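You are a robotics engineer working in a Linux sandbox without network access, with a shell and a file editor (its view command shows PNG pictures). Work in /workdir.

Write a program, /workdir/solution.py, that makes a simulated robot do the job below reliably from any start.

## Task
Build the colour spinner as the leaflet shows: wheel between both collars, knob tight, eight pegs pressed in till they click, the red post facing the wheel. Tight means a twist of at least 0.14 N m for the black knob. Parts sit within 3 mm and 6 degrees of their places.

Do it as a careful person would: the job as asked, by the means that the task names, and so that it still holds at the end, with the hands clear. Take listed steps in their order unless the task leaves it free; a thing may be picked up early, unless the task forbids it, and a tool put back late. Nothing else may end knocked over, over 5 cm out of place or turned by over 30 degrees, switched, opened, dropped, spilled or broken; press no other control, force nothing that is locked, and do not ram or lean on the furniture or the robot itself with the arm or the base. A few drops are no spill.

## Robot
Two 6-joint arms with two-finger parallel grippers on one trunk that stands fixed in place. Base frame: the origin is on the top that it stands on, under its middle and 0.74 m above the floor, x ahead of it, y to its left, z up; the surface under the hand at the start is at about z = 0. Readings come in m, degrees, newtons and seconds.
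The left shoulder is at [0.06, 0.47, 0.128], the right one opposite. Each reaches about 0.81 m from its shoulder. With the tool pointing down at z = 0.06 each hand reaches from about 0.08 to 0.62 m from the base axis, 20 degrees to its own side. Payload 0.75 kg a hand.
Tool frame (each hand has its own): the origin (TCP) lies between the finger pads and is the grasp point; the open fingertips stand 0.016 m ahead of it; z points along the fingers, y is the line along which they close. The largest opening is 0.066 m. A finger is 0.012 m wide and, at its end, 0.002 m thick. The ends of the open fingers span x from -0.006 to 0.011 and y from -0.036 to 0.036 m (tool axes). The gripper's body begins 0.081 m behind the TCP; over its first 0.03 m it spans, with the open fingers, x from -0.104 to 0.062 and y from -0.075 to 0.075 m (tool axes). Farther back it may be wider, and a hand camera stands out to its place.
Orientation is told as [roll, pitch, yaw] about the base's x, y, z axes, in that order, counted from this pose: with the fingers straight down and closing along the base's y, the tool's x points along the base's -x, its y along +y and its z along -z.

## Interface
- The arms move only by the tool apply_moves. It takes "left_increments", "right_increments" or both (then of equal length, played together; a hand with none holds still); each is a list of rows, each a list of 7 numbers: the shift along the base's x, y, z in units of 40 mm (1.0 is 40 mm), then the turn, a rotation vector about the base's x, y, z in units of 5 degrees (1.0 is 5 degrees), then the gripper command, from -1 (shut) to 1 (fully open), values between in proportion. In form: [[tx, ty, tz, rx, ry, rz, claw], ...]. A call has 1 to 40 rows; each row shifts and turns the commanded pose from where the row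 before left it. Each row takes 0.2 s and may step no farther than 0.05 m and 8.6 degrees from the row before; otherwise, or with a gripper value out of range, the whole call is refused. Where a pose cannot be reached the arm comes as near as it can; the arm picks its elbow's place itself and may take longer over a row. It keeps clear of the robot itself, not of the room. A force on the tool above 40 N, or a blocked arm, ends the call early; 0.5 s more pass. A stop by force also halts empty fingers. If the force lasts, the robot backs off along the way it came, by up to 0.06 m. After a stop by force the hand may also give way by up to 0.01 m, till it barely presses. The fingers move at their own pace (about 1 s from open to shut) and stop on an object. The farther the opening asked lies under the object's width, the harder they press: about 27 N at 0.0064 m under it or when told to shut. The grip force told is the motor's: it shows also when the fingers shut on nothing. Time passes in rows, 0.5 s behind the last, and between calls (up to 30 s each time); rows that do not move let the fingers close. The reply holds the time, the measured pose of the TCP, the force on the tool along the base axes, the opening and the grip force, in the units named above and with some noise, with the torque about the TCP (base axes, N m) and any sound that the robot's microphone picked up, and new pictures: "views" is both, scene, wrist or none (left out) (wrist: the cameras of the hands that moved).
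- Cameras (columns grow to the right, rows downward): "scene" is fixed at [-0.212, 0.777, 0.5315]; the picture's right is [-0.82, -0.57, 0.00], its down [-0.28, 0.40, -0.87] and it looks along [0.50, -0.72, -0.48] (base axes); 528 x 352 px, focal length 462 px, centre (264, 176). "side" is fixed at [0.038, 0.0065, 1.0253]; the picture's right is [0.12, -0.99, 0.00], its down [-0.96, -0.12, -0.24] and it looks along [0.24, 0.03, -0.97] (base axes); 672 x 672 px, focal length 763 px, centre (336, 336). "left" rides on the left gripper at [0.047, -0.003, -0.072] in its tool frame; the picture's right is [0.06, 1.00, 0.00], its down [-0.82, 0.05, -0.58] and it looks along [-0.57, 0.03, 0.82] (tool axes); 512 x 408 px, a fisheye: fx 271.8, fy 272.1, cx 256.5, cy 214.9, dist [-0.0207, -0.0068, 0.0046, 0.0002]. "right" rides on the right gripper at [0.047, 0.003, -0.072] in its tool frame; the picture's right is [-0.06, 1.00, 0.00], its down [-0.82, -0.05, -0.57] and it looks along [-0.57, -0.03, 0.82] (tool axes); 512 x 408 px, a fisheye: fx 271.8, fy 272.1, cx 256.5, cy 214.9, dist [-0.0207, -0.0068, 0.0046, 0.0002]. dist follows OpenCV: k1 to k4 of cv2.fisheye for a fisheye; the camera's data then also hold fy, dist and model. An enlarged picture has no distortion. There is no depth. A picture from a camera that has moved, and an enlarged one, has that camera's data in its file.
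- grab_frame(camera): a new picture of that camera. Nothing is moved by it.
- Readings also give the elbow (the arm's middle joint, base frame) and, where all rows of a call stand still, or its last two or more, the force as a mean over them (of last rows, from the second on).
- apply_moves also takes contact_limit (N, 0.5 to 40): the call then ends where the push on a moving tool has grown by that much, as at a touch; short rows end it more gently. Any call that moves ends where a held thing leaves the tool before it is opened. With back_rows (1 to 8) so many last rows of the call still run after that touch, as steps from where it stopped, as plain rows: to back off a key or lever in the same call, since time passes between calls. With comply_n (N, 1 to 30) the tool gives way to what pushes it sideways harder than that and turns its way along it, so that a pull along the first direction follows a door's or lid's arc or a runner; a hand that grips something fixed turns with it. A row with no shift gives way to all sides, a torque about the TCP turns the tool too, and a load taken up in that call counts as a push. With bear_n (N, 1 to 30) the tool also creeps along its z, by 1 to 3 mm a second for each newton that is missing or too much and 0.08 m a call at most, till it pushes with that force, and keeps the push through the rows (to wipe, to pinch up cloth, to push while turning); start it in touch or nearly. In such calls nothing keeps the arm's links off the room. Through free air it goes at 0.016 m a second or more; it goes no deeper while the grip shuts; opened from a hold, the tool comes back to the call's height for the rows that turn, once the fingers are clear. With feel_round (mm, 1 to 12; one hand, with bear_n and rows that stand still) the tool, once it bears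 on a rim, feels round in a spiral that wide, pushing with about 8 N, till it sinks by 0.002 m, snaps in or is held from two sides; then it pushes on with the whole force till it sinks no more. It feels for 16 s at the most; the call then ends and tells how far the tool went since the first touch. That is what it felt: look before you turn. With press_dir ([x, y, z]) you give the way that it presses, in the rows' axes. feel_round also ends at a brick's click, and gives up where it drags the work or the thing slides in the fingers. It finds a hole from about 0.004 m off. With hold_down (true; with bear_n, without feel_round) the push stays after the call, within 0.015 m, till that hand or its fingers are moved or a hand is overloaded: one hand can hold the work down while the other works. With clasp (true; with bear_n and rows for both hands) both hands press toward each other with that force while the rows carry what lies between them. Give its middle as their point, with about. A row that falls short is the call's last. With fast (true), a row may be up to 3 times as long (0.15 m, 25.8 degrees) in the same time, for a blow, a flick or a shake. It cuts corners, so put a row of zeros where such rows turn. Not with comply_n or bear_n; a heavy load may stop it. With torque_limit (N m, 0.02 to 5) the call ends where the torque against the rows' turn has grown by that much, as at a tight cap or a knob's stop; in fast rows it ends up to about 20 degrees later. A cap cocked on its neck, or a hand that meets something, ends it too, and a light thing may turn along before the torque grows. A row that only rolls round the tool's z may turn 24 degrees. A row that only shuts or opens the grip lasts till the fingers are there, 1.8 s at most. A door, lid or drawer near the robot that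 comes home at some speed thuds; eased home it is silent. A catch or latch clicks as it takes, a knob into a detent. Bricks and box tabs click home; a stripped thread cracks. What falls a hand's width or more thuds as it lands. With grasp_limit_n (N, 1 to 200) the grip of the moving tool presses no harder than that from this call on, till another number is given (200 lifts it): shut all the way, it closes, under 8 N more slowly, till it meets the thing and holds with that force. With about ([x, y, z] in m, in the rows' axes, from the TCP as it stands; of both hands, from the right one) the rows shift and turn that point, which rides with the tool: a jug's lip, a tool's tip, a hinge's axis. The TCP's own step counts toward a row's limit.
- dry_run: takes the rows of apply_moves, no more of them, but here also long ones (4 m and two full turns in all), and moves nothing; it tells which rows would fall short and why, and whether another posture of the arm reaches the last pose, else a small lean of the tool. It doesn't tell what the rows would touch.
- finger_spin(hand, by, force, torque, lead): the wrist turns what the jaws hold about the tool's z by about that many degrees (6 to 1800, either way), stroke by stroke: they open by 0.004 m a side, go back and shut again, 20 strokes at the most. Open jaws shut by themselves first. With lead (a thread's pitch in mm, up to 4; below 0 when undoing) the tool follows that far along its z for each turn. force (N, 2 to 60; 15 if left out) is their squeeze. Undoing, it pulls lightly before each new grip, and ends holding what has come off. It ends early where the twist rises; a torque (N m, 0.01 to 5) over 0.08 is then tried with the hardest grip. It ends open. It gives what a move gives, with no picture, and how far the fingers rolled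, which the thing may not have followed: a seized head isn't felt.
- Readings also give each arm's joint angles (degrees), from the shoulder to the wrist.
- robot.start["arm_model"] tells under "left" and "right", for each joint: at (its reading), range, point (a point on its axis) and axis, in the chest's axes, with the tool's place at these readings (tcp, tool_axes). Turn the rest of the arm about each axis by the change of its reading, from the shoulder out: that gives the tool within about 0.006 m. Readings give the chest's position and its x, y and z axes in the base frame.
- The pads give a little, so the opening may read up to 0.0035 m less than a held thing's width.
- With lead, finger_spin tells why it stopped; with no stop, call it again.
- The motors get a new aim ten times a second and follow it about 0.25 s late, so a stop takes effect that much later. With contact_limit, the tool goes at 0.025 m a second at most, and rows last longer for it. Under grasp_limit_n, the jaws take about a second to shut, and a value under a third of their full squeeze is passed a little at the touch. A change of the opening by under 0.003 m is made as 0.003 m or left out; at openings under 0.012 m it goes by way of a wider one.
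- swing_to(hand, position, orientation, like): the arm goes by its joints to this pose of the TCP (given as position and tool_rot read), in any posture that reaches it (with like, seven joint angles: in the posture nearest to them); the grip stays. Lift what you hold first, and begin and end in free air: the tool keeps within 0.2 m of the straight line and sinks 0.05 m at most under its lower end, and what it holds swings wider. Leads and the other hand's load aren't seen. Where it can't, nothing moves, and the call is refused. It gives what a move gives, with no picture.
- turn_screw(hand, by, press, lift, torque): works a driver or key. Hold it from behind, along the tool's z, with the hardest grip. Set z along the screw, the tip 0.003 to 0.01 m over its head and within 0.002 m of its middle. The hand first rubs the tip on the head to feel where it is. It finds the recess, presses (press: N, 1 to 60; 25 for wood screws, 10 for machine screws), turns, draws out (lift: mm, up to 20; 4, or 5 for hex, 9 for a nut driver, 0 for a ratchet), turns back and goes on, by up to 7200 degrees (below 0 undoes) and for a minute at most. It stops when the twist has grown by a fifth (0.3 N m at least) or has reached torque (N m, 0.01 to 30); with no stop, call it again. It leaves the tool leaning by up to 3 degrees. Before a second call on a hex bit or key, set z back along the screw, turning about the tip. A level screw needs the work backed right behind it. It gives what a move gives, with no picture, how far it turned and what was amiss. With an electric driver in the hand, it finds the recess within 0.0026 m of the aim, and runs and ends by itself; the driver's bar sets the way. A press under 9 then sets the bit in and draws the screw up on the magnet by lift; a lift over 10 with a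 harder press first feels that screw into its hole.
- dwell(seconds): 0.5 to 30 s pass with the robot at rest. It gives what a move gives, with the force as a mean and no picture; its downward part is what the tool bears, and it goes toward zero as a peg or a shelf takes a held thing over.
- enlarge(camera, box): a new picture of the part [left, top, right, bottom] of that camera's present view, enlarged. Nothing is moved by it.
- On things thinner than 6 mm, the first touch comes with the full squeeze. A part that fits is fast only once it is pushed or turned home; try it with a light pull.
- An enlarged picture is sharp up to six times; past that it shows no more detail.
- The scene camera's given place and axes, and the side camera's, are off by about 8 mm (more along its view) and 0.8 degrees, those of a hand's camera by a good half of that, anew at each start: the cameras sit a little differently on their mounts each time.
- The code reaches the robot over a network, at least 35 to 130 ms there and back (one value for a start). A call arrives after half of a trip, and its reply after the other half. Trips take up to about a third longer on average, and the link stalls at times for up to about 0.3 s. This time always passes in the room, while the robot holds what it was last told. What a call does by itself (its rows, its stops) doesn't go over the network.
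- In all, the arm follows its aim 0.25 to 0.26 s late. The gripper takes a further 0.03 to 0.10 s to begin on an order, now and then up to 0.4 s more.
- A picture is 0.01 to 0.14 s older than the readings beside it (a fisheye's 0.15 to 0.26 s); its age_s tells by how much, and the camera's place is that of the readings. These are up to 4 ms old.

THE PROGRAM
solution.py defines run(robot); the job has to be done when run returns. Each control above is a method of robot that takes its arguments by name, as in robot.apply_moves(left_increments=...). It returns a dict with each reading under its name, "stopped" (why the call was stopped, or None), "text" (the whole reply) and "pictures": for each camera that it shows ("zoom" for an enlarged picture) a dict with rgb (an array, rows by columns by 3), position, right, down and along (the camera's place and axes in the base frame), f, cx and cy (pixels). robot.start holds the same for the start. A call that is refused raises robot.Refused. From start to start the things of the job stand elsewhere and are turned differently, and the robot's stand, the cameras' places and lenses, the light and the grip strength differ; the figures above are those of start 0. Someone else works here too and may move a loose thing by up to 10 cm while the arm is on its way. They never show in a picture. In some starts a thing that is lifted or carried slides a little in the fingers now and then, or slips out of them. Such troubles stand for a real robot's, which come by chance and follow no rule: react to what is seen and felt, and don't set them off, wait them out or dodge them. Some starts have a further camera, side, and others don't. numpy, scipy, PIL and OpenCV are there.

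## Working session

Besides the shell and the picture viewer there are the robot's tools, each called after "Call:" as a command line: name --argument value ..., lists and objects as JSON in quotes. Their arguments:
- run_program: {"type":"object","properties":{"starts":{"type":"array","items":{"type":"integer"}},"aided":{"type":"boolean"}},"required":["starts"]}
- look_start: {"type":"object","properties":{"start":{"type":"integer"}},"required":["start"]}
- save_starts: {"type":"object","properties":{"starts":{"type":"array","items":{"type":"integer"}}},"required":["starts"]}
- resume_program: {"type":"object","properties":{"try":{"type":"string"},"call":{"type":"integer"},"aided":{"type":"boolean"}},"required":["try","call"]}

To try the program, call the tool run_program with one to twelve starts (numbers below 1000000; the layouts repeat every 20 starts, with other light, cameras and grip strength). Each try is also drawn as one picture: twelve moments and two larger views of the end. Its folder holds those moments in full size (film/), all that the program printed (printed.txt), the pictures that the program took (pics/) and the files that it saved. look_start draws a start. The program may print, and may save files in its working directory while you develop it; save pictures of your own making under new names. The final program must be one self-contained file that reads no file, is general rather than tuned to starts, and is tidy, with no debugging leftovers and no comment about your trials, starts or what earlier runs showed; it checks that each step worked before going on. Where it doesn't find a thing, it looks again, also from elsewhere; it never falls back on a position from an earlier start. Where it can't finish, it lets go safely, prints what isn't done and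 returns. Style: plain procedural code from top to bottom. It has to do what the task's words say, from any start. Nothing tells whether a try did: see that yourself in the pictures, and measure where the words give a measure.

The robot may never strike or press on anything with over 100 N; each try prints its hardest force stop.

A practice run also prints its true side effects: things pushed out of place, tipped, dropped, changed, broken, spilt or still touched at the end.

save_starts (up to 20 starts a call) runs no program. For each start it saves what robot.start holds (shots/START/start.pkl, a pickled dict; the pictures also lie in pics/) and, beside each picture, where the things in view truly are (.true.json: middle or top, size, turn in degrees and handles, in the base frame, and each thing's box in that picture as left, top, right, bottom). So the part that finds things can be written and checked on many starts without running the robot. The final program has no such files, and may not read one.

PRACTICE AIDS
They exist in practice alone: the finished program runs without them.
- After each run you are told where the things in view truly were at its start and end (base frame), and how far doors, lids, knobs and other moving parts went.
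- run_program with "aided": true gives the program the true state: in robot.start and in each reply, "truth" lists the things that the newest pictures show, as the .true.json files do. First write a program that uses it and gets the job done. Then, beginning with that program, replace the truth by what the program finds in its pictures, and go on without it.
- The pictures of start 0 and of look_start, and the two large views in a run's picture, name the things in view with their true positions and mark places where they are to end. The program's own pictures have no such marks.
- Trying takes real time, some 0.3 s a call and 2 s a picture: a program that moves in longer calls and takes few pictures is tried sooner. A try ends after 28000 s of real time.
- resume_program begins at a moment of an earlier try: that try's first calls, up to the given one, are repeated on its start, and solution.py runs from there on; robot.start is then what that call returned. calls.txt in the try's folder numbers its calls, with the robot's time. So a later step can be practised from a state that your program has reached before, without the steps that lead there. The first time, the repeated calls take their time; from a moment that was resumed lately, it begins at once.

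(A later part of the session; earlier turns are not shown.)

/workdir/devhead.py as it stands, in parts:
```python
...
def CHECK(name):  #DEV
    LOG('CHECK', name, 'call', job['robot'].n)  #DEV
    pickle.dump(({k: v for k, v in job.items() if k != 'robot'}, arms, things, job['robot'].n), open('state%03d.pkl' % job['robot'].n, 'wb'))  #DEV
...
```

Call:
run_program --starts '[120,121,122,125,127,130,132,137]' --aided true

```text
start 120: the program ran to its end; ended at 2216 s after 587 calls; force stops 1, the hardest at 45 N; side effects: none; picture: runs/027_start120/film.png
truly, at the start (base frame, m): spindle base middle [0.295, 0.139, 0.046], turned -93.0 degrees; brass collar middle [0.34, -0.103, 0.02], turned -90.0 degrees; colour wheel middle [0.321, 0.407, 0.022], turned -99.0 degrees; brass collar middle [0.34, -0.157, 0.02], turned -90.0 degrees; red marker post middle [0.358, -0.046, 0.045], turned 180.0 degrees; black knob middle [0.352, -0.219, 0.028], turned -45.0 degrees; white peg middle [0.28, -0.065, 0.02], turned -90.0 degrees; white peg middle [0.28, -0.11, 0.02], turned -90.0 degrees; white peg middle [0.28, -0.156, 0.02], turned -90.0 degrees; white peg middle [0.28, -0.2, 0.02], turned -90.0 degrees; white peg middle [0.232, -0.066, 0.02], turned -90.0 degrees; white peg middle [0.232, -0.111, 0.02], turned -90.0 degrees; white peg middle [0.232, -0.156, 0.02], turned -90.0 degrees; white peg middle [0.232, -0.201, 0.02], turned -90.0 degrees; peg board middle [0.29, -0.133, 0.007], turned -90.0 degrees; colour spinner leaflet middle [0.586, 0.203, 0.133], turned -84.0 degrees
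truly, at the end (base frame, m): spindle base middle [0.296, 0.139, 0.046], turned -93.0 degrees; brass collar middle [0.297, 0.154, 0.03], turned 17.0 degrees; colour wheel middle [0.297, 0.154, 0.052], turned 155.0 degrees; brass collar middle [0.297, 0.154, 0.074], turned -110.0 degrees; red marker post middle [0.368, -0.045, 0.04], turned -179.0 degrees; black knob middle [0.307, -0.005, 0.014], turned 172.0 degrees; white peg middle [0.212, 0.009, 0.007], turned -47.0 degrees; white peg middle [0.359, 0.125, 0.052], turned 19.0 degrees; white peg middle [0.326, 0.217, 0.052], turned 125.0 degrees; white peg middle [0.234, 0.183, 0.052], turned -113.0 degrees; white peg middle [0.321, 0.089, 0.052], turned -42.0 degrees; white peg middle [0.361, 0.178, 0.052], turned 65.0 degrees; white peg middle [0.273, 0.219, 0.052], turned 169.0 degrees; white peg middle [0.232, 0.13, 0.052], turned -115.0 degrees; wheel tray middle [0.321, 0.407, 0.007], turned -99.0 degrees; peg board middle [0.292, -0.134, 0.007], turned -89.0 degrees
FAILED the knob
FAILED peg 8
FAILED the red post

start 121: the program ran to its end; ended at 2075 s after 612 calls; force stops 0; side effects: none; picture: runs/027_start121/film.png
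truly, at the start (base frame, m): spindle base middle [0.249, 0.131, 0.046], turned 11.0 degrees; brass collar middle [0.334, -0.102, 0.02], turned -89.0 degrees; colour wheel middle [0.322, 0.41, 0.022], turned 125.0 degrees; brass collar middle [0.335, -0.156, 0.02], turned -89.0 degrees; red marker post middle [0.351, -0.045, 0.045], turned -179.0 degrees; black knob middle [0.335, -0.214, 0.028], turned -89.0 degrees; white peg middle [0.274, -0.065, 0.02], turned -89.0 degrees; white peg middle [0.274, -0.11, 0.02], turned -89.0 degrees; white peg middle [0.275, -0.155, 0.02], turned -89.0 degrees; white peg middle [0.275, -0.2, 0.02], turned -89.0 degrees; white peg middle [0.226, -0.066, 0.02], turned -89.0 degrees; white peg middle [0.226, -0.111, 0.02], turned -89.0 degrees; white peg middle [0.227, -0.156, 0.02], turned -89.0 degrees; white peg middle [0.227, -0.201, 0.02], turned -89.0 degrees; peg board middle [0.285, -0.133, 0.007], turned -89.0 degrees; colour spinner leaflet middle [0.589, 0.077, 0.133], turned -86.0 degrees
truly, at the end (base frame, m): spindle base middle [0.247, 0.133, 0.046], turned 12.0 degrees; brass collar middle [0.233, 0.13, 0.074], turned -139.0 degrees; colour wheel middle [0.233, 0.13, 0.052], turned 26.0 degrees; brass collar middle [0.233, 0.13, 0.03], turned 65.0 degrees; red marker post middle [0.301, -0.157, 0.021], turned 36.0 degrees; black knob middle [0.233, 0.13, 0.095], turned -117.0 degrees; white peg middle [0.263, 0.068, 0.052], turned 100.0 degrees; white peg middle [0.298, 0.107, 0.052], turned 54.0 degrees; white peg middle [0.256, 0.195, 0.052], turned 131.0 degrees; white peg middle [0.168, 0.152, 0.052], turned -140.0 degrees; white peg middle [0.197, -0.017, 0.006], turned -105.0 degrees; white peg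 middle [0.295, 0.16, 0.052], turned 85.0 degrees; white peg middle [0.203, 0.192, 0.052], turned 174.0 degrees; white peg middle [0.171, 0.1, 0.052], turned -125.0 degrees; wheel tray middle [0.315, 0.405, 0.007], turned -90.0 degrees; peg board middle [0.281, -0.135, 0.007], turned -89.0 degrees
FAILED peg 8
FAILED the red post

start 122: the program ran to its end; ended at 1828 s after 468 calls; force stops 0; side effects: none; picture: runs/027_start122/film.png
truly, at the start (base frame, m): spindle base middle [0.321, 0.132, 0.046], turned -157.0 degrees; brass collar middle [0.34, -0.103, 0.02], turned -90.0 degrees; colour wheel middle [0.29, 0.415, 0.022], turned -91.0 degrees; brass collar middle [0.352, -0.144, 0.02], turned 34.0 degrees; red marker post middle [0.358, -0.046, 0.045], turned -180.0 degrees; black knob middle [0.34, -0.215, 0.028], turned -90.0 degrees; white peg middle [0.28, -0.065, 0.02], turned -90.0 degrees; white peg middle [0.28, -0.11, 0.02], turned -90.0 degrees; white peg middle [0.28, -0.155, 0.02], turned -90.0 degrees; white peg middle [0.28, -0.2, 0.02], turned -90.0 degrees; white peg middle [0.232, -0.065, 0.02], turned -90.0 degrees; white peg middle [0.232, -0.11, 0.02], turned -90.0 degrees; white peg middle [0.232, -0.155, 0.02], turned -90.0 degrees; white peg middle [0.232, -0.2, 0.02], turned -90.0 degrees; peg board middle [0.29, -0.133, 0.007], turned -90.0 degrees; colour spinner leaflet middle [0.595, 0.092, 0.133], turned -93.0 degrees
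truly, at the end (base frame, m): spindle base middle [0.321, 0.136, 0.046], turned -157.0 degrees; brass collar middle [0.335, 0.142, 0.074], turned -173.0 degrees; colour wheel middle [0.335, 0.142, 0.052], turned -164.0 degrees; brass collar middle [0.335, 0.142, 0.03], turned 158.0 degrees; red marker post middle [0.356, -0.038, 0.045], turned -180.0 degrees; black knob middle [0.273, -0.006, 0.014], turned 123.0 degrees; white peg middle [0.347, 0.004, 0.007], turned 109.0 degrees; white peg middle [0.396, 0.109, 0.052], turned 29.0 degrees; white peg middle [0.368, 0.202, 0.052], turned 136.0 degrees; white peg middle [0.275, 0.175, 0.052], turned -120.0 degrees; white peg middle [0.355, 0.075, 0.052], turned -30.0 degrees; white peg middle [0.402, 0.161, 0.052], turned 76.0 degrees; white peg middle [0.316, 0.208, 0.052], turned -180.0 degrees; white peg middle [0.269, 0.122, 0.052], turned -74.0 degrees; wheel tray middle [0.29, 0.415, 0.007], turned -91.0 degrees; peg board middle [0.29, -0.137, 0.007], turned -90.0 degrees
FAILED the knob
FAILED peg 8
FAILED the red post

start 125: the program ran to its end; ended at 2955 s after 723 calls; force stops 1, the hardest at 50 N; side effects: none; picture: runs/027_start125/film.png
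truly, at the start (base frame, m): spindle base middle [0.277, 0.11, 0.046], turned 175.0 degrees; brass collar middle [0.294, -0.105, 0.02], turned -95.0 degrees; colour wheel middle [0.27, 0.413, 0.022], turned -99.0 degrees; brass collar middle [0.289, -0.158, 0.02], turned -95.0 degrees; red marker post middle [0.316, -0.049, 0.045], turned 175.0 degrees; black knob middle [0.284, -0.216, 0.028], turned -95.0 degrees; white peg middle [0.237, -0.062, 0.02], turned -95.0 degrees; white peg middle [0.233, -0.107, 0.02], turned -95.0 degrees; white peg middle [0.229, -0.152, 0.02], turned -95.0 degrees; white peg middle [0.225, -0.196, 0.02], turned -95.0 degrees; white peg middle [0.189, -0.058, 0.02], turned -95.0 degrees; white peg middle [0.185, -0.103, 0.02], turned -95.0 degrees; white peg middle [0.182, -0.147, 0.02], turned -95.0 degrees; white peg middle [0.178, -0.192, 0.02], turned -95.0 degrees; peg board middle [0.241, -0.13, 0.007], turned -95.0 degrees; colour spinner leaflet middle [0.535, 0.103, 0.133], turned -86.0 degrees
truly, at the end (base frame, m): spindle base middle [0.275, 0.116, 0.046], turned 176.0 degrees; brass collar middle [0.29, 0.115, 0.074], turned -106.0 degrees; colour wheel middle [0.29, 0.115, 0.052], turned 158.0 degrees; brass collar middle [0.29, 0.115, 0.03], turned -24.0 degrees; red marker post middle [0.328, -0.052, 0.04], turned 175.0 degrees; black knob middle [0.29, 0.115, 0.095], turned -46.0 degrees; white peg middle [0.317, 0.051, 0.052], turned -78.0 degrees; white peg middle [0.354, 0.089, 0.052], turned 3.0 degrees; white peg middle [0.316, 0.179, 0.052], turned 93.0 degrees; white peg middle [0.226, 0.14, 0.052], turned -147.0 degrees; white peg middle [-0.048, -0.036, 0.006], turned -76.0 degrees; white peg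 middle [0.353, 0.142, 0.052], turned 47.0 degrees; white peg middle [0.263, 0.178, 0.052], turned 136.0 degrees; white peg middle [0.226, 0.088, 0.052], turned -164.0 degrees; wheel tray middle [0.27, 0.413, 0.007], turned -99.0 degrees; peg board middle [0.243, -0.132, 0.007], turned -95.0 degrees
FAILED peg 8
FAILED the red post

start 127: the program ran to its end; ended at 1454 s after 466 calls; force stops 0; side effects: none; picture: runs/027_start127/film.png
truly, at the start (base frame, m): spindle base middle [0.271, 0.131, 0.046], turned -87.0 degrees; brass collar middle [0.33, -0.099, 0.02], turned -86.0 degrees; colour wheel middle [0.311, 0.392, 0.022], turned -104.0 degrees; brass collar middle [0.334, -0.153, 0.02], turned -86.0 degrees; red marker post middle [0.344, -0.041, 0.045], turned -176.0 degrees; black knob middle [0.338, -0.21, 0.028], turned -86.0 degrees; white peg middle [0.268, -0.065, 0.02], turned -86.0 degrees; white peg middle [0.271, -0.11, 0.02], turned -86.0 degrees; white peg middle [0.274, -0.155, 0.02], turned -86.0 degrees; white peg middle [0.277, -0.2, 0.02], turned -86.0 degrees; white peg middle [0.22, -0.069, 0.02], turned -86.0 degrees; white peg middle [0.223, -0.113, 0.02], turned -86.0 degrees; white peg middle [0.226, -0.158, 0.02], turned -86.0 degrees; white peg middle [0.229, -0.203, 0.02], turned -86.0 degrees; peg board middle [0.282, -0.132, 0.007], turned -86.0 degrees; colour spinner leaflet middle [0.586, 0.133, 0.133], turned -81.0 degrees
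truly, at the end (base frame, m): spindle base middle [0.271, 0.131, 0.046], turned -87.0 degrees; brass collar middle [0.329, -0.098, 0.02], turned -82.0 degrees; colour wheel middle [0.271, 0.146, 0.052], turned 154.0 degrees; brass collar middle [0.271, 0.146, 0.03], turned -156.0 degrees; red marker post middle [0.371, -0.073, 0.021], turned -175.0 degrees; black knob middle [0.337, -0.21, 0.028], turned -86.0 degrees; white peg middle [0.293, 0.081, 0.052], turned -10.0 degrees; white peg middle [0.333, 0.116, 0.052], turned 21.0 degrees; white peg middle [0.301, 0.208, 0.052], turned 111.0 degrees; white peg middle [0.209, 0.176, 0.052], turned -157.0 degrees; white peg middle [0.234, 0.084, 0.06], turned -44.0 degrees; white peg middle [0.336, 0.169, 0.052], turned 53.0 degrees; white peg middle [0.248, 0.211, 0.052], turned 157.0 degrees; white peg middle [0.206, 0.124, 0.052], turned -156.0 degrees; wheel tray middle [0.311, 0.392, 0.007], turned -104.0 degrees; peg board middle [0.281, -0.132, 0.007], turned -86.0 degrees
FAILED the upper collar
FAILED peg 8
FAILED the red post

start 130: the program crashed; ended at 88 s after 37 calls; force stops 0; side effects: none; picture: runs/027_start130/film.png
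truly, at the start (base frame, m): spindle base middle [0.264, 0.026, 0.046], turned -93.0 degrees; brass collar middle [0.34, -0.203, 0.02], turned -90.0 degrees; colour wheel middle [0.305, 0.306, 0.022], turned -95.0 degrees; brass collar middle [0.34, -0.257, 0.02], turned -90.0 degrees; red marker post middle [0.358, -0.146, 0.045], turned -180.0 degrees; black knob middle [0.34, -0.315, 0.028], turned -90.0 degrees; white peg middle [0.28, -0.165, 0.02], turned -90.0 degrees; white peg middle [0.28, -0.21, 0.02], turned -90.0 degrees; white peg middle [0.28, -0.255, 0.02], turned -90.0 degrees; white peg middle [0.28, -0.3, 0.02], turned -90.0 degrees; white peg middle [0.232, -0.165, 0.02], turned -90.0 degrees; white peg middle [0.232, -0.21, 0.02], turned -90.0 degrees; white peg middle [0.232, -0.255, 0.02], turned -90.0 degrees; white peg middle [0.232, -0.3, 0.02], turned -90.0 degrees; red t-shirt middle [0.344, 0.576, 0.05], its own corners (two of the hem, then the upper outer ends) [[0.301, 0.478, 0.006], [0.319, 0.51, 0.005], [0.384, 0.48, 0.034], [0.369, 0.48, 0.008]], the middle of its top edge [0.366, 0.635, 0.083], 12% lying open; washing basket middle [0.35, 0.58, 0.043], turned -180.0 degrees
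truly, at the end (base frame, m): spindle base middle [0.264, 0.026, 0.046], turned -93.0 degrees; brass collar middle [0.34, -0.203, 0.02], turned -90.0 degrees; colour wheel middle [0.305, 0.306, 0.022], turned -95.0 degrees; brass collar middle [0.296, -0.081, 0.03], turned -90.0 degrees; red marker post middle [0.358, -0.146, 0.045], turned -180.0 degrees; black knob middle [0.34, -0.315, 0.028], turned -90.0 degrees; white peg middle [0.28, -0.165, 0.02], turned -90.0 degrees; white peg middle [0.28, -0.21, 0.02], turned -90.0 degrees; white peg middle [0.28, -0.255, 0.02], turned -90.0 degrees; white peg middle [0.28, -0.3, 0.02], turned -90.0 degrees; white peg middle [0.232, -0.165, 0.02], turned -90.0 degrees; white peg middle [0.232, -0.21, 0.02], turned -90.0 degrees; white peg middle [0.232, -0.255, 0.02], turned -90.0 degrees; white peg middle [0.232, -0.3, 0.02], turned -90.0 degrees; wheel tray middle [0.305, 0.306, 0.007], turned -95.0 degrees; red t-shirt middle [0.344, 0.576, 0.05], its own corners (two of the hem, then the upper outer ends) [[0.301, 0.478, 0.006], [0.319, 0.51, 0.005], [0.384, 0.48, 0.034], [0.369, 0.48, 0.008]], the middle of its top edge [0.366, 0.635, 0.083], 12% lying open
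Traceback (most recent call last):
  File "solution.py", line 1883, in run
    if not attempt(*STEPS[job['done']][1:]):
           ~~~~~~~^^^^^^^^^^^^^^^^^^^^^^^^^
  File "solution.py", line 1897, in attempt
    recover()
    ~~~~~~~^^
  File "solution.py", line 1874, in recover
    if t['tilt'] > 5 and 'leaflet' not in t['name']: LOG('   FALLEN', t['name'], t['centre'], t['yaw'], t['tilt'])
       ~^^^^^^^^
KeyError: 'tilt'

start 132: the program ran to its end; ended at 1386 s after 493 calls; force stops 0; side effects: none; picture: runs/027_start132/film.png
truly, at the start (base frame, m): spindle base middle [0.302, 0.142, 0.046], turned -88.0 degrees; brass collar middle [0.336, -0.109, 0.02], turned -92.0 degrees; colour wheel middle [0.331, 0.412, 0.022], turned -69.0 degrees; brass collar middle [0.333, -0.162, 0.02], turned -92.0 degrees; red marker post middle [0.355, -0.052, 0.045], turned 178.0 degrees; black knob middle [0.335, -0.239, 0.028], turned 105.0 degrees; white peg middle [0.277, -0.069, 0.02], turned -92.0 degrees; white peg middle [0.275, -0.114, 0.02], turned -92.0 degrees; white peg middle [0.273, -0.159, 0.02], turned -92.0 degrees; white peg middle [0.272, -0.204, 0.02], turned -92.0 degrees; white peg middle [0.229, -0.067, 0.02], turned -92.0 degrees; white peg middle [0.227, -0.112, 0.02], turned -92.0 degrees; white peg middle [0.226, -0.157, 0.02], turned -92.0 degrees; white peg middle [0.224, -0.202, 0.02], turned -92.0 degrees; peg board middle [0.284, -0.136, 0.007], turned -92.0 degrees; colour spinner leaflet middle [0.594, 0.166, 0.133], turned -88.0 degrees
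truly, at the end (base frame, m): spindle base middle [0.302, 0.146, 0.046], turned -88.0 degrees; brass collar middle [0.301, 0.162, 0.074], turned -152.0 degrees; colour wheel middle [0.301, 0.161, 0.052], turned -157.0 degrees; brass collar middle [0.302, 0.162, 0.03], turned -128.0 degrees; red marker post middle [0.412, -0.1, 0.007], turned -171.0 degrees; black knob middle [0.301, 0.161, 0.095], turned 119.0 degrees; white peg middle [0.328, 0.098, 0.052], turned -71.0 degrees; white peg middle [0.365, 0.135, 0.052], turned -28.0 degrees; white peg middle [0.327, 0.225, 0.052], turned 138.0 degrees; white peg middle [0.237, 0.187, 0.052], turned 139.0 degrees; white peg middle [0.275, 0.097, 0.052], turned -46.0 degrees; white peg middle [0.365, 0.188, 0.052], turned 21.0 degrees; white peg middle [0.274, 0.225, 0.052], turned 94.0 degrees; white peg middle [0.238, 0.134, 0.052], turned -160.0 degrees; wheel tray middle [0.331, 0.412, 0.007], turned -69.0 degrees; peg board middle [0.282, -0.138, 0.007], turned -93.0 degrees
FAILED the red post

start 137: the program ran to its end; ended at 1227 s after 490 calls; force stops 0; side effects: none; picture: runs/027_start137/film.png
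truly, at the start (base frame, m): spindle base middle [0.289, 0.134, 0.046], turned 72.0 degrees; brass collar middle [0.328, -0.103, 0.02], turned -89.0 degrees; colour wheel middle [0.319, 0.412, 0.022], turned -102.0 degrees; brass collar middle [0.329, -0.157, 0.02], turned -89.0 degrees; red marker post middle [0.345, -0.046, 0.045], turned -179.0 degrees; black knob middle [0.33, -0.215, 0.028], turned -89.0 degrees; white peg middle [0.268, -0.066, 0.02], turned -89.0 degrees; white peg middle [0.268, -0.111, 0.02], turned -89.0 degrees; white peg middle [0.269, -0.156, 0.02], turned -89.0 degrees; white peg middle [0.269, -0.201, 0.02], turned -89.0 degrees; white peg middle [0.22, -0.067, 0.02], turned -89.0 degrees; white peg middle [0.22, -0.112, 0.02], turned -89.0 degrees; white peg middle [0.221, -0.157, 0.02], turned -89.0 degrees; white peg middle [0.221, -0.202, 0.02], turned -89.0 degrees; colour spinner leaflet middle [0.583, 0.11, 0.133], turned -88.0 degrees; peg board middle [0.279, -0.134, 0.007], turned -89.0 degrees
truly, at the end (base frame, m): spindle base middle [0.291, 0.132, 0.046], turned 72.0 degrees; brass collar middle [0.287, 0.119, 0.074], turned -158.0 degrees; colour wheel middle [0.287, 0.119, 0.052], turned 157.0 degrees; brass collar middle [0.287, 0.118, 0.03], turned -47.0 degrees; red marker post middle [0.31, -0.165, 0.021], turned 62.0 degrees; black knob middle [0.287, 0.118, 0.095], turned -60.0 degrees; white peg middle [0.26, 0.055, 0.052], turned -84.0 degrees; white peg middle [0.351, 0.092, 0.052], turned 8.0 degrees; white peg middle [0.314, 0.182, 0.052], turned 97.0 degrees; white peg middle [0.223, 0.145, 0.052], turned -158.0 degrees; white peg middle [0.313, 0.055, 0.052], turned -53.0 degrees; white peg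 middle [0.351, 0.144, 0.052], turned 52.0 degrees; white peg middle [0.261, 0.182, 0.052], turned 142.0 degrees; white peg middle [0.223, 0.093, 0.052], turned -127.0 degrees; wheel tray middle [0.319, 0.412, 0.007], turned -102.0 degrees; peg board middle [0.279, -0.133, 0.007], turned -89.0 degrees
FAILED the red post
```

```bash
cd /workdir; cat > sm.sh <<'E'
#!/bin/bash
# short story of a run
grep -a "^CHECK\|^TROUBLE\|^PICK\|^DROP\|FALLEN\|^FAILED\|^STOP\|^SHORT\|^SNAP" runs/$1_start$2/log.txt | grep -av "DROPPED" | sed 's/stopped in row//; s/; the commanded.*//' | awk '/^CHECK/{c=$0; next} /^SNAP/{next} /^PICK/{p=p $0 "\n"; if(c!=""){p=c "\n" $0 "\n"; c=""; hold=1}; if(!hold){printf "%s",p; p=""}; next} {printf "%s",p; p=""; hold=0; if(c!=""){print c; c=""}; if(!($0 in seen && $0 ~ /FALLEN/))print; seen[$0]=1}' | cut -c1-130
E
chmod +x sm.sh; for s in 120 121 122 125; do echo "=== $s"; ./sm.sh 027 $s; done | head -230
```

```text
=== 120
CHECK 1 call 11
PICK collar right lean 35 spin 0 yaw -0 merit 0.75  [0. 0. 1.]
DROP collar [0.3157, 0.02, 0.1387] heard: thud
TROUBLE the right arm was stopped
   FALLEN red marker post [0.368, -0.045, 0.04] 180.0 19
PICK collar right lean 35 spin 15 yaw 15 merit 0.77  [0. 0. 1.]
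DROP collar [0.3412, -0.1004, 0.1362] 
TROUBLE the right arm was stopped
   FALLEN red marker post [0.368, -0.045, 0.04] 180.0 18
PICK collar right lean 35 spin 15 yaw 15 merit 0.77  [0. 0. 1.]
CHECK 2 call 76
PICK wheel left lean 0.0 spin 0 yaw -8 merit 0.99  [-0.  0.  1.]
DROP wheel [0.3202, 0.381, 0.147] 
TROUBLE the left arm was stopped
PICK wheel left lean 0.0 spin 0 yaw -8 merit 1.00  [0. 0. 1.]
STOP  9 (left hand): the force on the tool passed its limit at 45 N (the readings are from after the stop)
CHECK 3 call 113
TROUBLE no loose collar is to be found within reach
PICK collar left lean 20 spin 300 yaw -60 merit 0.97  [0. 0. 1.]
CHECK 4 call 162
PICK knob right lean 20 spin 15 yaw 9 merit 0.89 relay [0. 0. 1.]
DROP knob [0.2776, 0.0663, 0.1407] heard: thud
TROUBLE the right arm was stopped
   FALLEN black knob [0.317, -0.004, 0.014] 166.0 60
TROUBLE no loose knob is to be found within reach
PICK knob right lean -70 spin 180 yaw -230 merit 0.14 relay [ 0.6 -0.7  0.5]
TROUBLE the knob is not where it was
   FALLEN black knob [0.307, -0.005, 0.014] 172.0 59
TROUBLE no loose knob is to be found within reach
FAILED the knob
CHECK 12 call 459
PICK peg right lean 20 spin 60 yaw 60 merit 0.99  [0. 0. 1.]
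DROP peg [0.2733, 0.0115, 0.1515] heard: thud
TROUBLE the right arm was stopped
   FALLEN red marker post [0.368, -0.045, 0.04] -179.0 17
   FALLEN white peg [0.212, 0.009, 0.007] -47.0 91
TROUBLE no loose peg is to be found within reach
TROUBLE no loose peg is to be found within reach
FAILED peg 8
CHECK 13 call 523
PICK post right lean 10 spin 0 yaw 5 merit 0.91  [ 0. -0.  1.]
TROUBLE the post is not where it was
TROUBLE no loose post is to be found within reach
TROUBLE no loose post is to be found within reach
FAILED the red post
CHECK 14 call 583
=== 121
CHECK 1 call 11
PICK collar right lean 25 spin 15 yaw 15 merit 0.83  [0. 0. 1.]
TROUBLE the collar is not where it was
PICK collar right lean 25 spin 0 yaw -0 merit 0.80  [0. 0. 1.]
CHECK 2 call 34
PICK wheel left lean 0.0 spin 135 yaw -10 merit 0.99  [ 0. -0.  1.]
DROP wheel [0.2595, 0.2101, 0.1503] heard: thud
TROUBLE the left arm was stopped
   FALLEN colour wheel [0.303, 0.312, 0.032] 109.0 7
PICK wheel left lean 0.0 spin 135 yaw -26 merit 0.97  [-0.   0.1  1. ]
CHECK 4 call 84
PICK knob right lean 10 spin 30 yaw 49 merit 0.98 relay [0. 0. 1.]
DROP knob [0.2917, -0.0857, 0.1417] heard: thud
TROUBLE the right arm was stopped
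   FALLEN black knob [0.308, -0.142, 0.03] 113.0 95
PICK knob right lean 105 spin 0 yaw -229 merit 0.13 relay [-0.7  0.8 -0. ]
PICK knob right lean 10 spin 15 yaw 40 merit 0.97 relay [0. 0. 1.]
TROUBLE the knob is not where it was
   FALLEN black knob [0.328, -0.159, 0.028] -58.0 60
PICK knob right lean 45 spin 0 yaw -201 merit 0.82 relay [-0.8  0.3  0.5]
PICK knob left lean 0.0 spin 270 yaw -70 merit 0.97  [0. 0. 1.]
STOP  16 (left hand): the torque grew by the amount asked
CHECK 10 call 328
PICK peg right lean 10 spin 60 yaw 60 merit 0.95  [0. 0. 1.]
TROUBLE the peg is not seen in the fingers
PICK peg right lean 15 spin 60 yaw 60 merit 0.97  [0. 0. 1.]
CHECK 11 call 397
PICK peg right lean 10 spin 75 yaw 75 merit 0.95  [0. 0. 1.]
DROP peg [0.209, 0.0646, 0.148] heard: thud
TROUBLE the right arm was stopped
   FALLEN white peg [0.197, -0.017, 0.006] -105.0 91
PICK peg right lean 20 spin 60 yaw 60 merit 0.97  [0. 0. 1.]
DROP peg [0.2089, 0.0613, 0.1465] heard: thud
TROUBLE the right arm was stopped
PICK peg right lean 20 spin 75 yaw 75 merit 0.97  [0. 0. 1.]
DROP peg [0.2095, 0.061, 0.147] heard: thud
TROUBLE the right arm was stopped
   FALLEN white peg [0.236, 0.01, 0.007] -171.0 91
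PICK peg right lean 85 spin 0 yaw -81 merit 0.32 relay [ 0.2 -1.   0. ]
PICK peg right lean 45 spin 0 yaw -61 merit 0.29  [ 0.5 -0.9  0. ]
CHECK 12 call 471
TROUBLE no loose peg is to be found within reach
TROUBLE no loose peg is to be found within reach
FAILED peg 8
CHECK 13 call 525
PICK post left lean 30 spin 0 yaw 2 merit 0.74  [ 0. -0.  1.]
DROP post [0.3321, 0.0211, 0.1879] heard: thud
TROUBLE the left arm was stopped
   FALLEN red marker post [0.413, -0.033, 0.007] 95.0 90
PICK post right lean 110 spin 90 yaw 5 merit 0.59 relay [1.  0.1 0. ]
PICK post right lean 45 spin 90 yaw -54 merit 0.67 relay [ 0.6 -0.8  0. ]
TROUBLE the board is not where it was
TROUBLE the board is not where it was
TROUBLE the board is not where it was
TROUBLE the board is not where it was
TROUBLE the board is not where it was
TROUBLE the board is not where it was
TROUBLE the board is not where it was
FAILED the red post
CHECK 14 call 608
   FALLEN red marker post [0.301, -0.157, 0.021] 36.0 90
=== 122
CHECK 1 call 9
PICK collar right lean 35 spin 165 yaw -195 merit 0.73  [0. 0. 1.]
DROP collar [0.3445, -0.0106, 0.1419] 
TROUBLE the right arm was stopped
   FALLEN red marker post [0.354, -0.035, 0.047] -178.0 18
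PICK collar right lean 30 spin 90 yaw -270 merit 0.09  [0. 0. 1.]
DROP collar [0.3285, 0.1387, 0.147] 
TROUBLE the right arm was stopped
   FALLEN red marker post [0.354, -0.035, 0.047] -179.0 18
PICK collar left lean 5 spin 330 yaw -30 merit 0.96  [0. 0. 1.]
CHECK 4 call 91
PICK knob right lean 20 spin 345 yaw 4 merit 0.83 relay [0. 0. 1.]
DROP knob [0.3231, 0.012, 0.1403] 
TROUBLE the right arm was stopped
   FALLEN red marker post [0.355, -0.034, 0.046] -179.0 19
   FALLEN black knob [0.273, -0.006, 0.014] 123.0 61
TROUBLE no loose knob is to be found within reach
TROUBLE no loose knob is to be found within reach
FAILED the knob
CHECK 12 call 351
PICK peg right lean 20 spin 45 yaw 45 merit 0.90  [0. 0. 1.]
DROP peg [0.2962, 0.0843, 0.149] 
TROUBLE the right arm was stopped
   FALLEN red marker post [0.356, -0.038, 0.045] -180.0 18
   FALLEN white peg [0.347, 0.004, 0.007] 109.0 91
TROUBLE no loose peg is to be found within reach
TROUBLE no loose peg is to be found within reach
FAILED peg 8
   FALLEN red marker post [0.356, -0.038, 0.045] -180.0 17
CHECK 13 call 416
TROUBLE no loose post is to be found within reach
TROUBLE no loose post is to be found within reach
FAILED the red post
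CHECK 14 call 464
=== 125
CHECK 1 call 9
PICK collar right lean 25 spin 90 yaw -270 merit 0.80  [0. 0. 1.]
DROP collar [0.2956, 0.0742, 0.1423] heard: thud
TROUBLE the right arm was stopped
PICK collar left lean 5 spin 270 yaw -90 merit 0.95  [0. 0. 1.]
DROP collar [0.2975, 0.108, 0.1389] heard: thud
TROUBLE the left arm was stopped
PICK collar right lean 25 spin 60 yaw 60 merit 0.95  [0. 0. 1.]
CHECK 4 call 87
PICK knob right lean 15 spin 30 yaw 33 merit 0.96 relay [0. 0. 1.]
DROP knob [0.2953, -0.0283, 0.1445] heard: thud
TROUBLE the right arm was stopped
PICK knob right lean 15 spin 45 yaw 49 merit 0.98 relay [0. 0. 1.]
PICK knob left lean 0.0 spin 285 yaw -58 merit 0.99  [0. 0. 1.]
STOP  14 (left hand): the torque grew by the amount asked
CHECK 11 call 349
PICK peg right lean 15 spin 75 yaw 75 merit 0.98  [0. 0. 1.]
DROP peg [0.2379, 0.008, 0.15] heard: thud
TROUBLE the right arm was stopped
   FALLEN red marker post [0.328, -0.052, 0.04] 175.0 18
   FALLEN white peg [0.217, -0.052, 0.021] -116.0 91
PICK peg right lean 80 spin 0 yaw -26 merit 0.33 relay [ 0.9 -0.4  0. ]
DROP peg [0.2817, -0.1597, 0.1436] 
TROUBLE the right arm was stopped
   FALLEN white peg [-0.047, -0.036, 0.006] -76.0 91
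PICK peg right lean 15 spin 60 yaw 60 merit 0.74  [0. 0. 1.]
DROP peg [0.2417, -0.0688, 0.1509] 
TROUBLE the right arm was stopped
   FALLEN red marker post [0.328, -0.053, 0.04] 175.0 17
   FALLEN white peg [-0.048, -0.036, 0.006] -76.0 91
PICK peg right lean 15 spin 45 yaw 45 merit 0.72  [0. 0. 1.]
CHECK 12 call 466
TROUBLE no loose peg is to be found within reach
   FALLEN red marker post [0.328, -0.052, 0.04] 175.0 17
STOP  25 (left hand): the force on the tool passed its limit at 50 N (the readings are from after the stop)
TROUBLE the left arm was stopped
SHORT clock: 1933.8
TROUBLE the left arm fell short
SHORT clock: 2069.0
TROUBLE the left arm fell short
SHORT clock: 2202.2
TROUBLE the left arm fell short
SHORT clock: 2423.2
TROUBLE the left arm fell short
SHORT clock: 2499.3
TROUBLE the right arm fell short
TROUBLE no loose peg is to be found within reach
FAILED peg 8
CHECK 13 call 676
TROUBLE no loose post is to be found within reach
TROUBLE no loose post is to be found within reach
FAILED the red post
CHECK 14 call 719
```

```bash
cd /workdir; for s in 127 132 137; do echo "=== $s"; ./sm.sh 027 $s; done | head -150; grep -a -B12 -A2 "at 50 N" runs/027_start125/log.txt | cut -c1-190
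```

```text
=== 127
CHECK 2 call 27
PICK wheel left lean 0.0 spin 0 yaw -14 merit 0.99  [ 0. -0.  1.]
DROP wheel [0.2765, 0.1459, 0.1358] 
TROUBLE the left arm was stopped
CHECK 3 call 48
PICK collar right lean 35 spin 120 yaw -240 merit 0.77  [0. 0. 1.]
DROP collar [0.3219, -0.0797, 0.1315] 
TROUBLE the right arm was stopped
TROUBLE no loose collar is to be found within reach
TROUBLE no loose collar is to be found within reach
FAILED the upper collar
CHECK 11 call 294
PICK peg right lean 15 spin 75 yaw 75 merit 0.97  [0. 0. 1.]
DROP peg [0.2403, 0.0885, 0.1497] heard: thud
TROUBLE the right arm was stopped
PICK peg right lean 20 spin 60 yaw 60 merit 0.92  [0. 0. 1.]
CHECK 12 call 330
PICK peg right lean 25 spin 75 yaw 75 merit 0.95  [0. 0. 1.]
DROP peg [0.2314, 0.0883, 0.0999] 
TROUBLE the right arm was stopped
TROUBLE no loose peg is to be found within reach
TROUBLE no loose peg is to be found within reach
FAILED peg 8
CHECK 13 call 405
PICK post right lean 10 spin 0 yaw 7 merit 0.87  [ 0. -0.  1.]
DROP post [0.3294, -0.0338, 0.1932] 
TROUBLE the right arm was stopped
   FALLEN red marker post [0.371, -0.073, 0.021] -175.0 90
TROUBLE no loose post is to be found within reach
TROUBLE no loose post is to be found within reach
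FAILED the red post
CHECK 14 call 462
=== 132
CHECK 3 call 48
PICK collar right lean 40 spin 150 yaw -210 merit 0.74  [0. 0. 1.]
DROP collar [0.3063, 0.0806, 0.142] heard: thud
TROUBLE the right arm was stopped
   FALLEN brass collar [0.341, 0.001, 0.006] -126.0 180
PICK collar left lean 15 spin 300 yaw -60 merit 0.99  [0. 0. 1.]
CHECK 4 call 83
PICK knob right lean 25 spin 90 yaw 87 merit 0.80 relay [0. 0. 1.]
TROUBLE the knob is not where it was
   FALLEN brass collar [0.303, 0.16, 0.074] -112.0 180
PICK knob right lean 25 spin 90 yaw 86 merit 0.80 relay [0. 0. 1.]
PICK knob left lean 0.0 spin 270 yaw -74 merit 0.97  [0. 0. 1.]
STOP  11 (left hand): the torque grew by the amount asked
CHECK 11 call 317
PICK peg right lean 20 spin 90 yaw 90 merit 0.88  [0. 0. 1.]
DROP peg [0.2475, 0.0244, 0.1511] heard: thud
TROUBLE the right arm was stopped
   FALLEN brass collar [0.301, 0.161, 0.074] 162.0 180
   FALLEN white peg [0.264, 0.014, 0.007] -30.0 91
PICK peg right lean -65 spin 180 yaw 55 merit 0.36 relay [-0.6 -0.8  0. ]
DROP peg [0.2564, 0.0215, 0.1436] 
TROUBLE the right arm was stopped
   FALLEN white peg [0.276, -0.003, 0.007] 26.0 91
PICK peg right lean 90 spin 0 yaw -65 merit 0.36 relay [ 0.4 -0.9  0. ]
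DROP peg [0.2734, 0.0039, 0.1392] 
TROUBLE the right arm was stopped
   FALLEN white peg [0.276, -0.01, 0.007] 19.0 91
PICK peg right lean 85 spin 0 yaw -253 merit 0.36 relay [-0.3  1.   0. ]
PICK peg right lean 20 spin 90 yaw 90 merit 0.90  [0. 0. 1.]
CHECK 13 call 425
PICK post right lean 15 spin 0 yaw -4 merit 0.85  [-0. -0.  1.]
DROP post [0.3231, -0.0126, 0.1925] heard: thud
TROUBLE the right arm was stopped
   FALLEN brass collar [0.301, 0.162, 0.074] -152.0 180
   FALLEN red marker post [0.412, -0.1, 0.007] -171.0 90
TROUBLE no loose post is to be found within reach
TROUBLE no loose post is to be found within reach
FAILED the red post
CHECK 14 call 489
=== 137
CHECK 1 call 11
PICK collar right lean 25 spin 90 yaw -270 merit 0.82  [0. 0. 1.]
DROP collar [0.282, 0.1182, 0.1363] heard: thud
TROUBLE the right arm was stopped
PICK collar right lean 25 spin 75 yaw 75 merit 0.94  [0. 0. 1.]
DROP collar [0.2845, 0.1174, 0.1399] 
TROUBLE the right arm was stopped
CHECK 2 call 40
PICK wheel left lean 0.0 spin 0 yaw -12 merit 0.99  [0. 0. 1.]
DROP wheel [0.3185, 0.3829, 0.1516] 
TROUBLE the left arm was stopped
PICK wheel left lean 0.0 spin 0 yaw -12 merit 0.99  [-0.  0.  1.]
CHECK 4 call 88
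PICK knob right lean 15 spin 30 yaw 50 merit 0.98 relay [0. 0. 1.]
DROP knob [0.307, -0.0447, 0.1398] heard: thud
TROUBLE the right arm was stopped
PICK knob right lean 15 spin 60 yaw 58 merit 0.98 relay [0. 0. 1.]
PICK knob left lean 0.0 spin 285 yaw -72 merit 0.98  [0. 0. 1.]
STOP  17 (left hand): the torque grew by the amount asked
CHECK 13 call 390
PICK post left lean 25 spin 0 yaw 1 merit 0.67  [-0. -0.  1.]
DROP post [0.3212, 0.0365, 0.1867] heard: thud
TROUBLE the left arm was stopped
   FALLEN red marker post [0.414, 0.043, 0.007] 150.0 90
PICK post right lean 120 spin 90 yaw 61 merit 0.70 relay [0.5 0.9 0. ]
TROUBLE the board is not where it was
   FALLEN red marker post [0.303, -0.164, 0.126] 62.0 90
TROUBLE the board is not where it was
   FALLEN red marker post [0.302, -0.165, 0.126] 61.0 90
TROUBLE the board is not where it was
TROUBLE the board is not where it was
   FALLEN red marker post [0.303, -0.165, 0.126] 62.0 90
PICK post right lean 45 spin 90 yaw -28 merit 0.66 relay [ 0.9 -0.5  0. ]
STOP  4 (right hand): the held thing left the tool
TROUBLE the right arm was stopped
   FALLEN red marker post [0.31, -0.166, 0.021] 62.0 90
PICK post right lean 45 spin 90 yaw -28 merit 0.65 relay [ 0.9 -0.5  0. ]
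TROUBLE the board is not where it was
TROUBLE the board is not where it was
FAILED the red post
CHECK 14 call 486
   FALLEN red marker post [0.31, -0.165, 0.021] 62.0 90
SHOT 216 left
   spot peg [319.   73.4  53. ] [0.8 0.7 0. ] 40 0.34 col 1.00
  move l 1745.8 [364.5 382.  198.9] miss [0.5 2.  2.9] [ 0.3 -0.1 -0.4  0.1  0.5 -0. ] dq [ 55.1 -13.4  23.7   0.3 -10.2  55. ] F [-2.6  0.5 -1.8] M [0. 4. 4.] lead [-0.1  0.6 -0.1  0.1 -0.7
  move r 1747.6 [ 345.  -299.1  237.6] miss [ 1.1 -0.1  1.6] [ 0.   0.1 -0.4 -0.2  0.2  0.2] dq [ 5.2 -1.9 -5.2 -0.   7.8 -9.7] F [ 0.2 -0.3 -1.2] M [ 4. -2. -2.] lead [ 0.2 -0.7  0.   0.  -
SHOT 217 right
  move r 1754.0 [ 180.9 -198.1  188. ] miss [0.9 0.2 1.6] [-0.2 -0.2 -0.1  0.  -0.1 -0.2] dq [ 39.6   6.2   4.9  -6.4   7.7 144.5] F [ 0.  -2.  -1.4] M [-3. -1.  3.] lead [ 0.4  0.6 -0.3 -0.
SHOT 218 right
  move r 1758.7 [ 363.6 -320.   197.6] miss [-0.4 -0.   1.5] [ 0.1 -0.4  0.1 -0.1 -0.2  0.2] dq [ -44.2   -4.3    1.3    6.6  -15.3 -134.3] F [-2.9  0.2 -0.7] M [-2.  0.  0.] lead [-0.4  0.7
  move l 1760.7 [344.1 299.6 236.4] miss [ 0.1 -0.4  0.4] [-0.1 -0.1  0.   0.1 -0.1  0. ] dq [-14.8   2.2  -9.3  -0.    7.5 -14.7] F [-1.9  0.2 -1.2] M [ 3. -3.  0.] lead [-0.1  0.5 -0.5  0.
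SHOT 219 left
   spot peg [511.2 322.   16. ] [0. 0. 1.] -0 0.39 col 1.00
   spot peg [516.1 211.    6.5] [0.6 0.8 0. ] 56 0.30 col 1.00
STOP stopped in row 25 (left hand): the force on the tool passed its limit at 50 N (the readings are from after the stop); the commanded pose is now the measured one stopped in row 25 (left 
TROUBLE the left arm was stopped
  move l 1770.6 [530.9 215.  121.5] miss [0.4 0.2 0.4] [ 0.  -0.1  0.   0.1 -0.1 -0.2] dq [0. 0. 0. 0. 0. 0.] F [-0.4  1.5  2.5] M [ -1. -23.  12.] lead [-0.   1.4  0.6 -0.1  0.1  0.2] w 0.0
--
right_position: [0.3618, -0.3194, 0.2007]
right_tool_rot: [4.2, 2.0, -0.5]
right_contact_force: [-1.6, 0.0, -0.8]
right_mean force: [-0.94, -0.57, -0.15]
right_moment: [0.01, 0.0, -0.02]
right_grip_width: 0.0654
right_grip_force: 0.0
right_joint angles: [23.7, -3.8, 0.0, 99.9, 4.7, 84.1, 23.7]
right_elbow: [0.096, -0.4541, 0.4311]
left joints allow a turn about the tool's z of: [170.0, -170.0]
chest position: [-0.0001, -0.0001, 0.1279]
chest axes: [[1.0, 0.0, 0.0005], [0.0, 1.0, 0.0002], [-0.0005, -0.0002, 1.0]]
stops so far: 1, the hardest at 50 N
TROUBLE the left arm fell short
  move l 1935.4 [525.  318.6  78.9] miss [-1.   0.3 -0.3] [-0.1 -0.1  0.1  0.2  0.1 -0.3] dq [0. 0. 0. 0. 0. 0.] F [-9.9  2.  21.9] M [ -39. -309.    6.] lead [ 0.1  1.2  0.5 -0.2 -0.1  0.3]
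--
right_position: [0.3602, -0.3179, 0.1998]
right_tool_rot: [3.7, 2.2, -0.3]
right_contact_force: [-1.3, 0.1, -0.3]
right_mean force: [-1.71, -0.32, -0.54]
right_moment: [0.0, -0.01, -0.05]
right_grip_width: 0.0659
right_grip_force: 0.1
right_joint angles: [24.3, -3.8, 0.0, 100.0, 4.3, 84.3, 24.1]
right_elbow: [0.0961, -0.4539, 0.4311]
left joints allow a turn about the tool's z of: [170.0, -170.0]
chest position: [-0.0001, -0.0001, 0.1279]
chest axes: [[1.0, 0.0, 0.0004], [0.0, 1.0, 0.0002], [-0.0004, -0.0002, 1.0]]
stops so far: 1, the hardest at 50 N
TROUBLE the left arm fell short
  move l 2070.4 [525.9 318.8  79.9] miss [-0.2 -0.1 -0.1] [-0.  -0.   0.1  0.  -0.  -0. ] dq [0. 0. 0. 0. 0. 0.] F [-8.5  1.8 19.4] M [ -19. -273.    7.] lead [ 0.   1.2  0.5 -0.   0.   0. ]
--
right_position: [0.3597, -0.3163, 0.199]
right_tool_rot: [3.9, 2.0, -0.3]
right_contact_force: [-2.1, -0.3, -0.9]
right_mean force: [-1.57, -0.3, -0.64]
right_moment: [-0.05, 0.01, -0.05]
right_grip_width: 0.0659
right_grip_force: 0.0
right_joint angles: [24.5, -3.9, 0.0, 100.3, 4.5, 83.8, 24.4]
right_elbow: [0.0951, -0.454, 0.4311]
left joints allow a turn about the tool's z of: [170.0, -170.0]
chest position: [-0.0001, -0.0001, 0.1279]
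chest axes: [[1.0, 0.0, 0.0004], [0.0, 1.0, 0.0002], [-0.0004, -0.0002, 1.0]]
stops so far: 1, the hardest at 50 N
TROUBLE the left arm fell short
  move l 2203.7 [526.6 316.4  80.5] miss [-0.1  0.7 -0.4] [-0.1 -0.   0.1  0.4 -0.1 -0. ] dq [0. 0. 0. 0. 0. 0.] F [-8.4  1.1 18.7] M [ -14. -262.    7.] lead [ 0.1  1.2  0.5 -0.4  0.1  0. ]
--
right_position: [0.3618, -0.3182, 0.1982]
right_tool_rot: [4.0, 2.3, -0.5]
right_contact_force: [-1.5, -0.7, -0.2]
right_mean force: [-1.6, -0.34, -0.28]
right_moment: [-0.04, 0.06, 0.0]
right_grip_width: 0.0659
right_grip_force: 0.0
right_joint angles: [24.0, -3.6, 0.0, 100.1, 4.6, 84.0, 24.0]
right_elbow: [0.0972, -0.4532, 0.4309]
left joints allow a turn about the tool's z of: [170.0, -170.0]
chest position: [-0.0001, -0.0001, 0.1279]
chest axes: [[1.0, 0.0, 0.0004], [0.0, 1.0, 0.0002], [-0.0004, -0.0002, 1.0]]
stops so far: 1, the hardest at 50 N
TROUBLE the left arm fell short
  move l 2424.6 [526.4 316.9  80. ] miss [ 0.3  0.9 -0.8] [-0.   0.1 -0.1  0.3  0.   0.1] dq [0. 0. 0. 0. 0. 0.] F [-7.3  1.8 19. ] M [ -32. -256.    8.] lead [ 0.   1.   0.7 -0.3 -0.  -0.1]
--
right_position: [0.524, -0.0936, 0.0793]
right_tool_rot: [-4.4, -50.9, 110.5]
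right_contact_force: [-11.2, -11.8, 22.1]
right_mean force: [-10.88, -12.26, 23.61]
right_moment: [-0.26, -0.41, -0.26]
right_grip_width: 0.0223
right_grip_force: 0.0
right_joint angles: [24.2, 48.0, 0.0, 57.3, 53.2, 73.2, -100.1]
right_elbow: [0.3, -0.3621, 0.284]
right joints allow a turn about the tool's z of: [270.0, -70.0]
chest position: [-0.0001, -0.0001, 0.1279]
chest axes: [[1.0, 0.0, 0.0004], [0.0, 1.0, -0.0001], [-0.0004, 0.0001, 1.0]]
stops so far: 1, the hardest at 50 N
TROUBLE the right arm fell short
  move l 2500.5 [363.5 381.7 194.3] miss [0. 0. 0.] [0. 0. 0. 0. 0. 0.] dq [0. 0. 0. 0. 0. 0.] F [ 0.5 -0.5  0.4] M [-2.  2. -3.] lead [ 0.2  0.2  0.4 -0.2 -0.4  0.2] w 0.0659 0.0 
```

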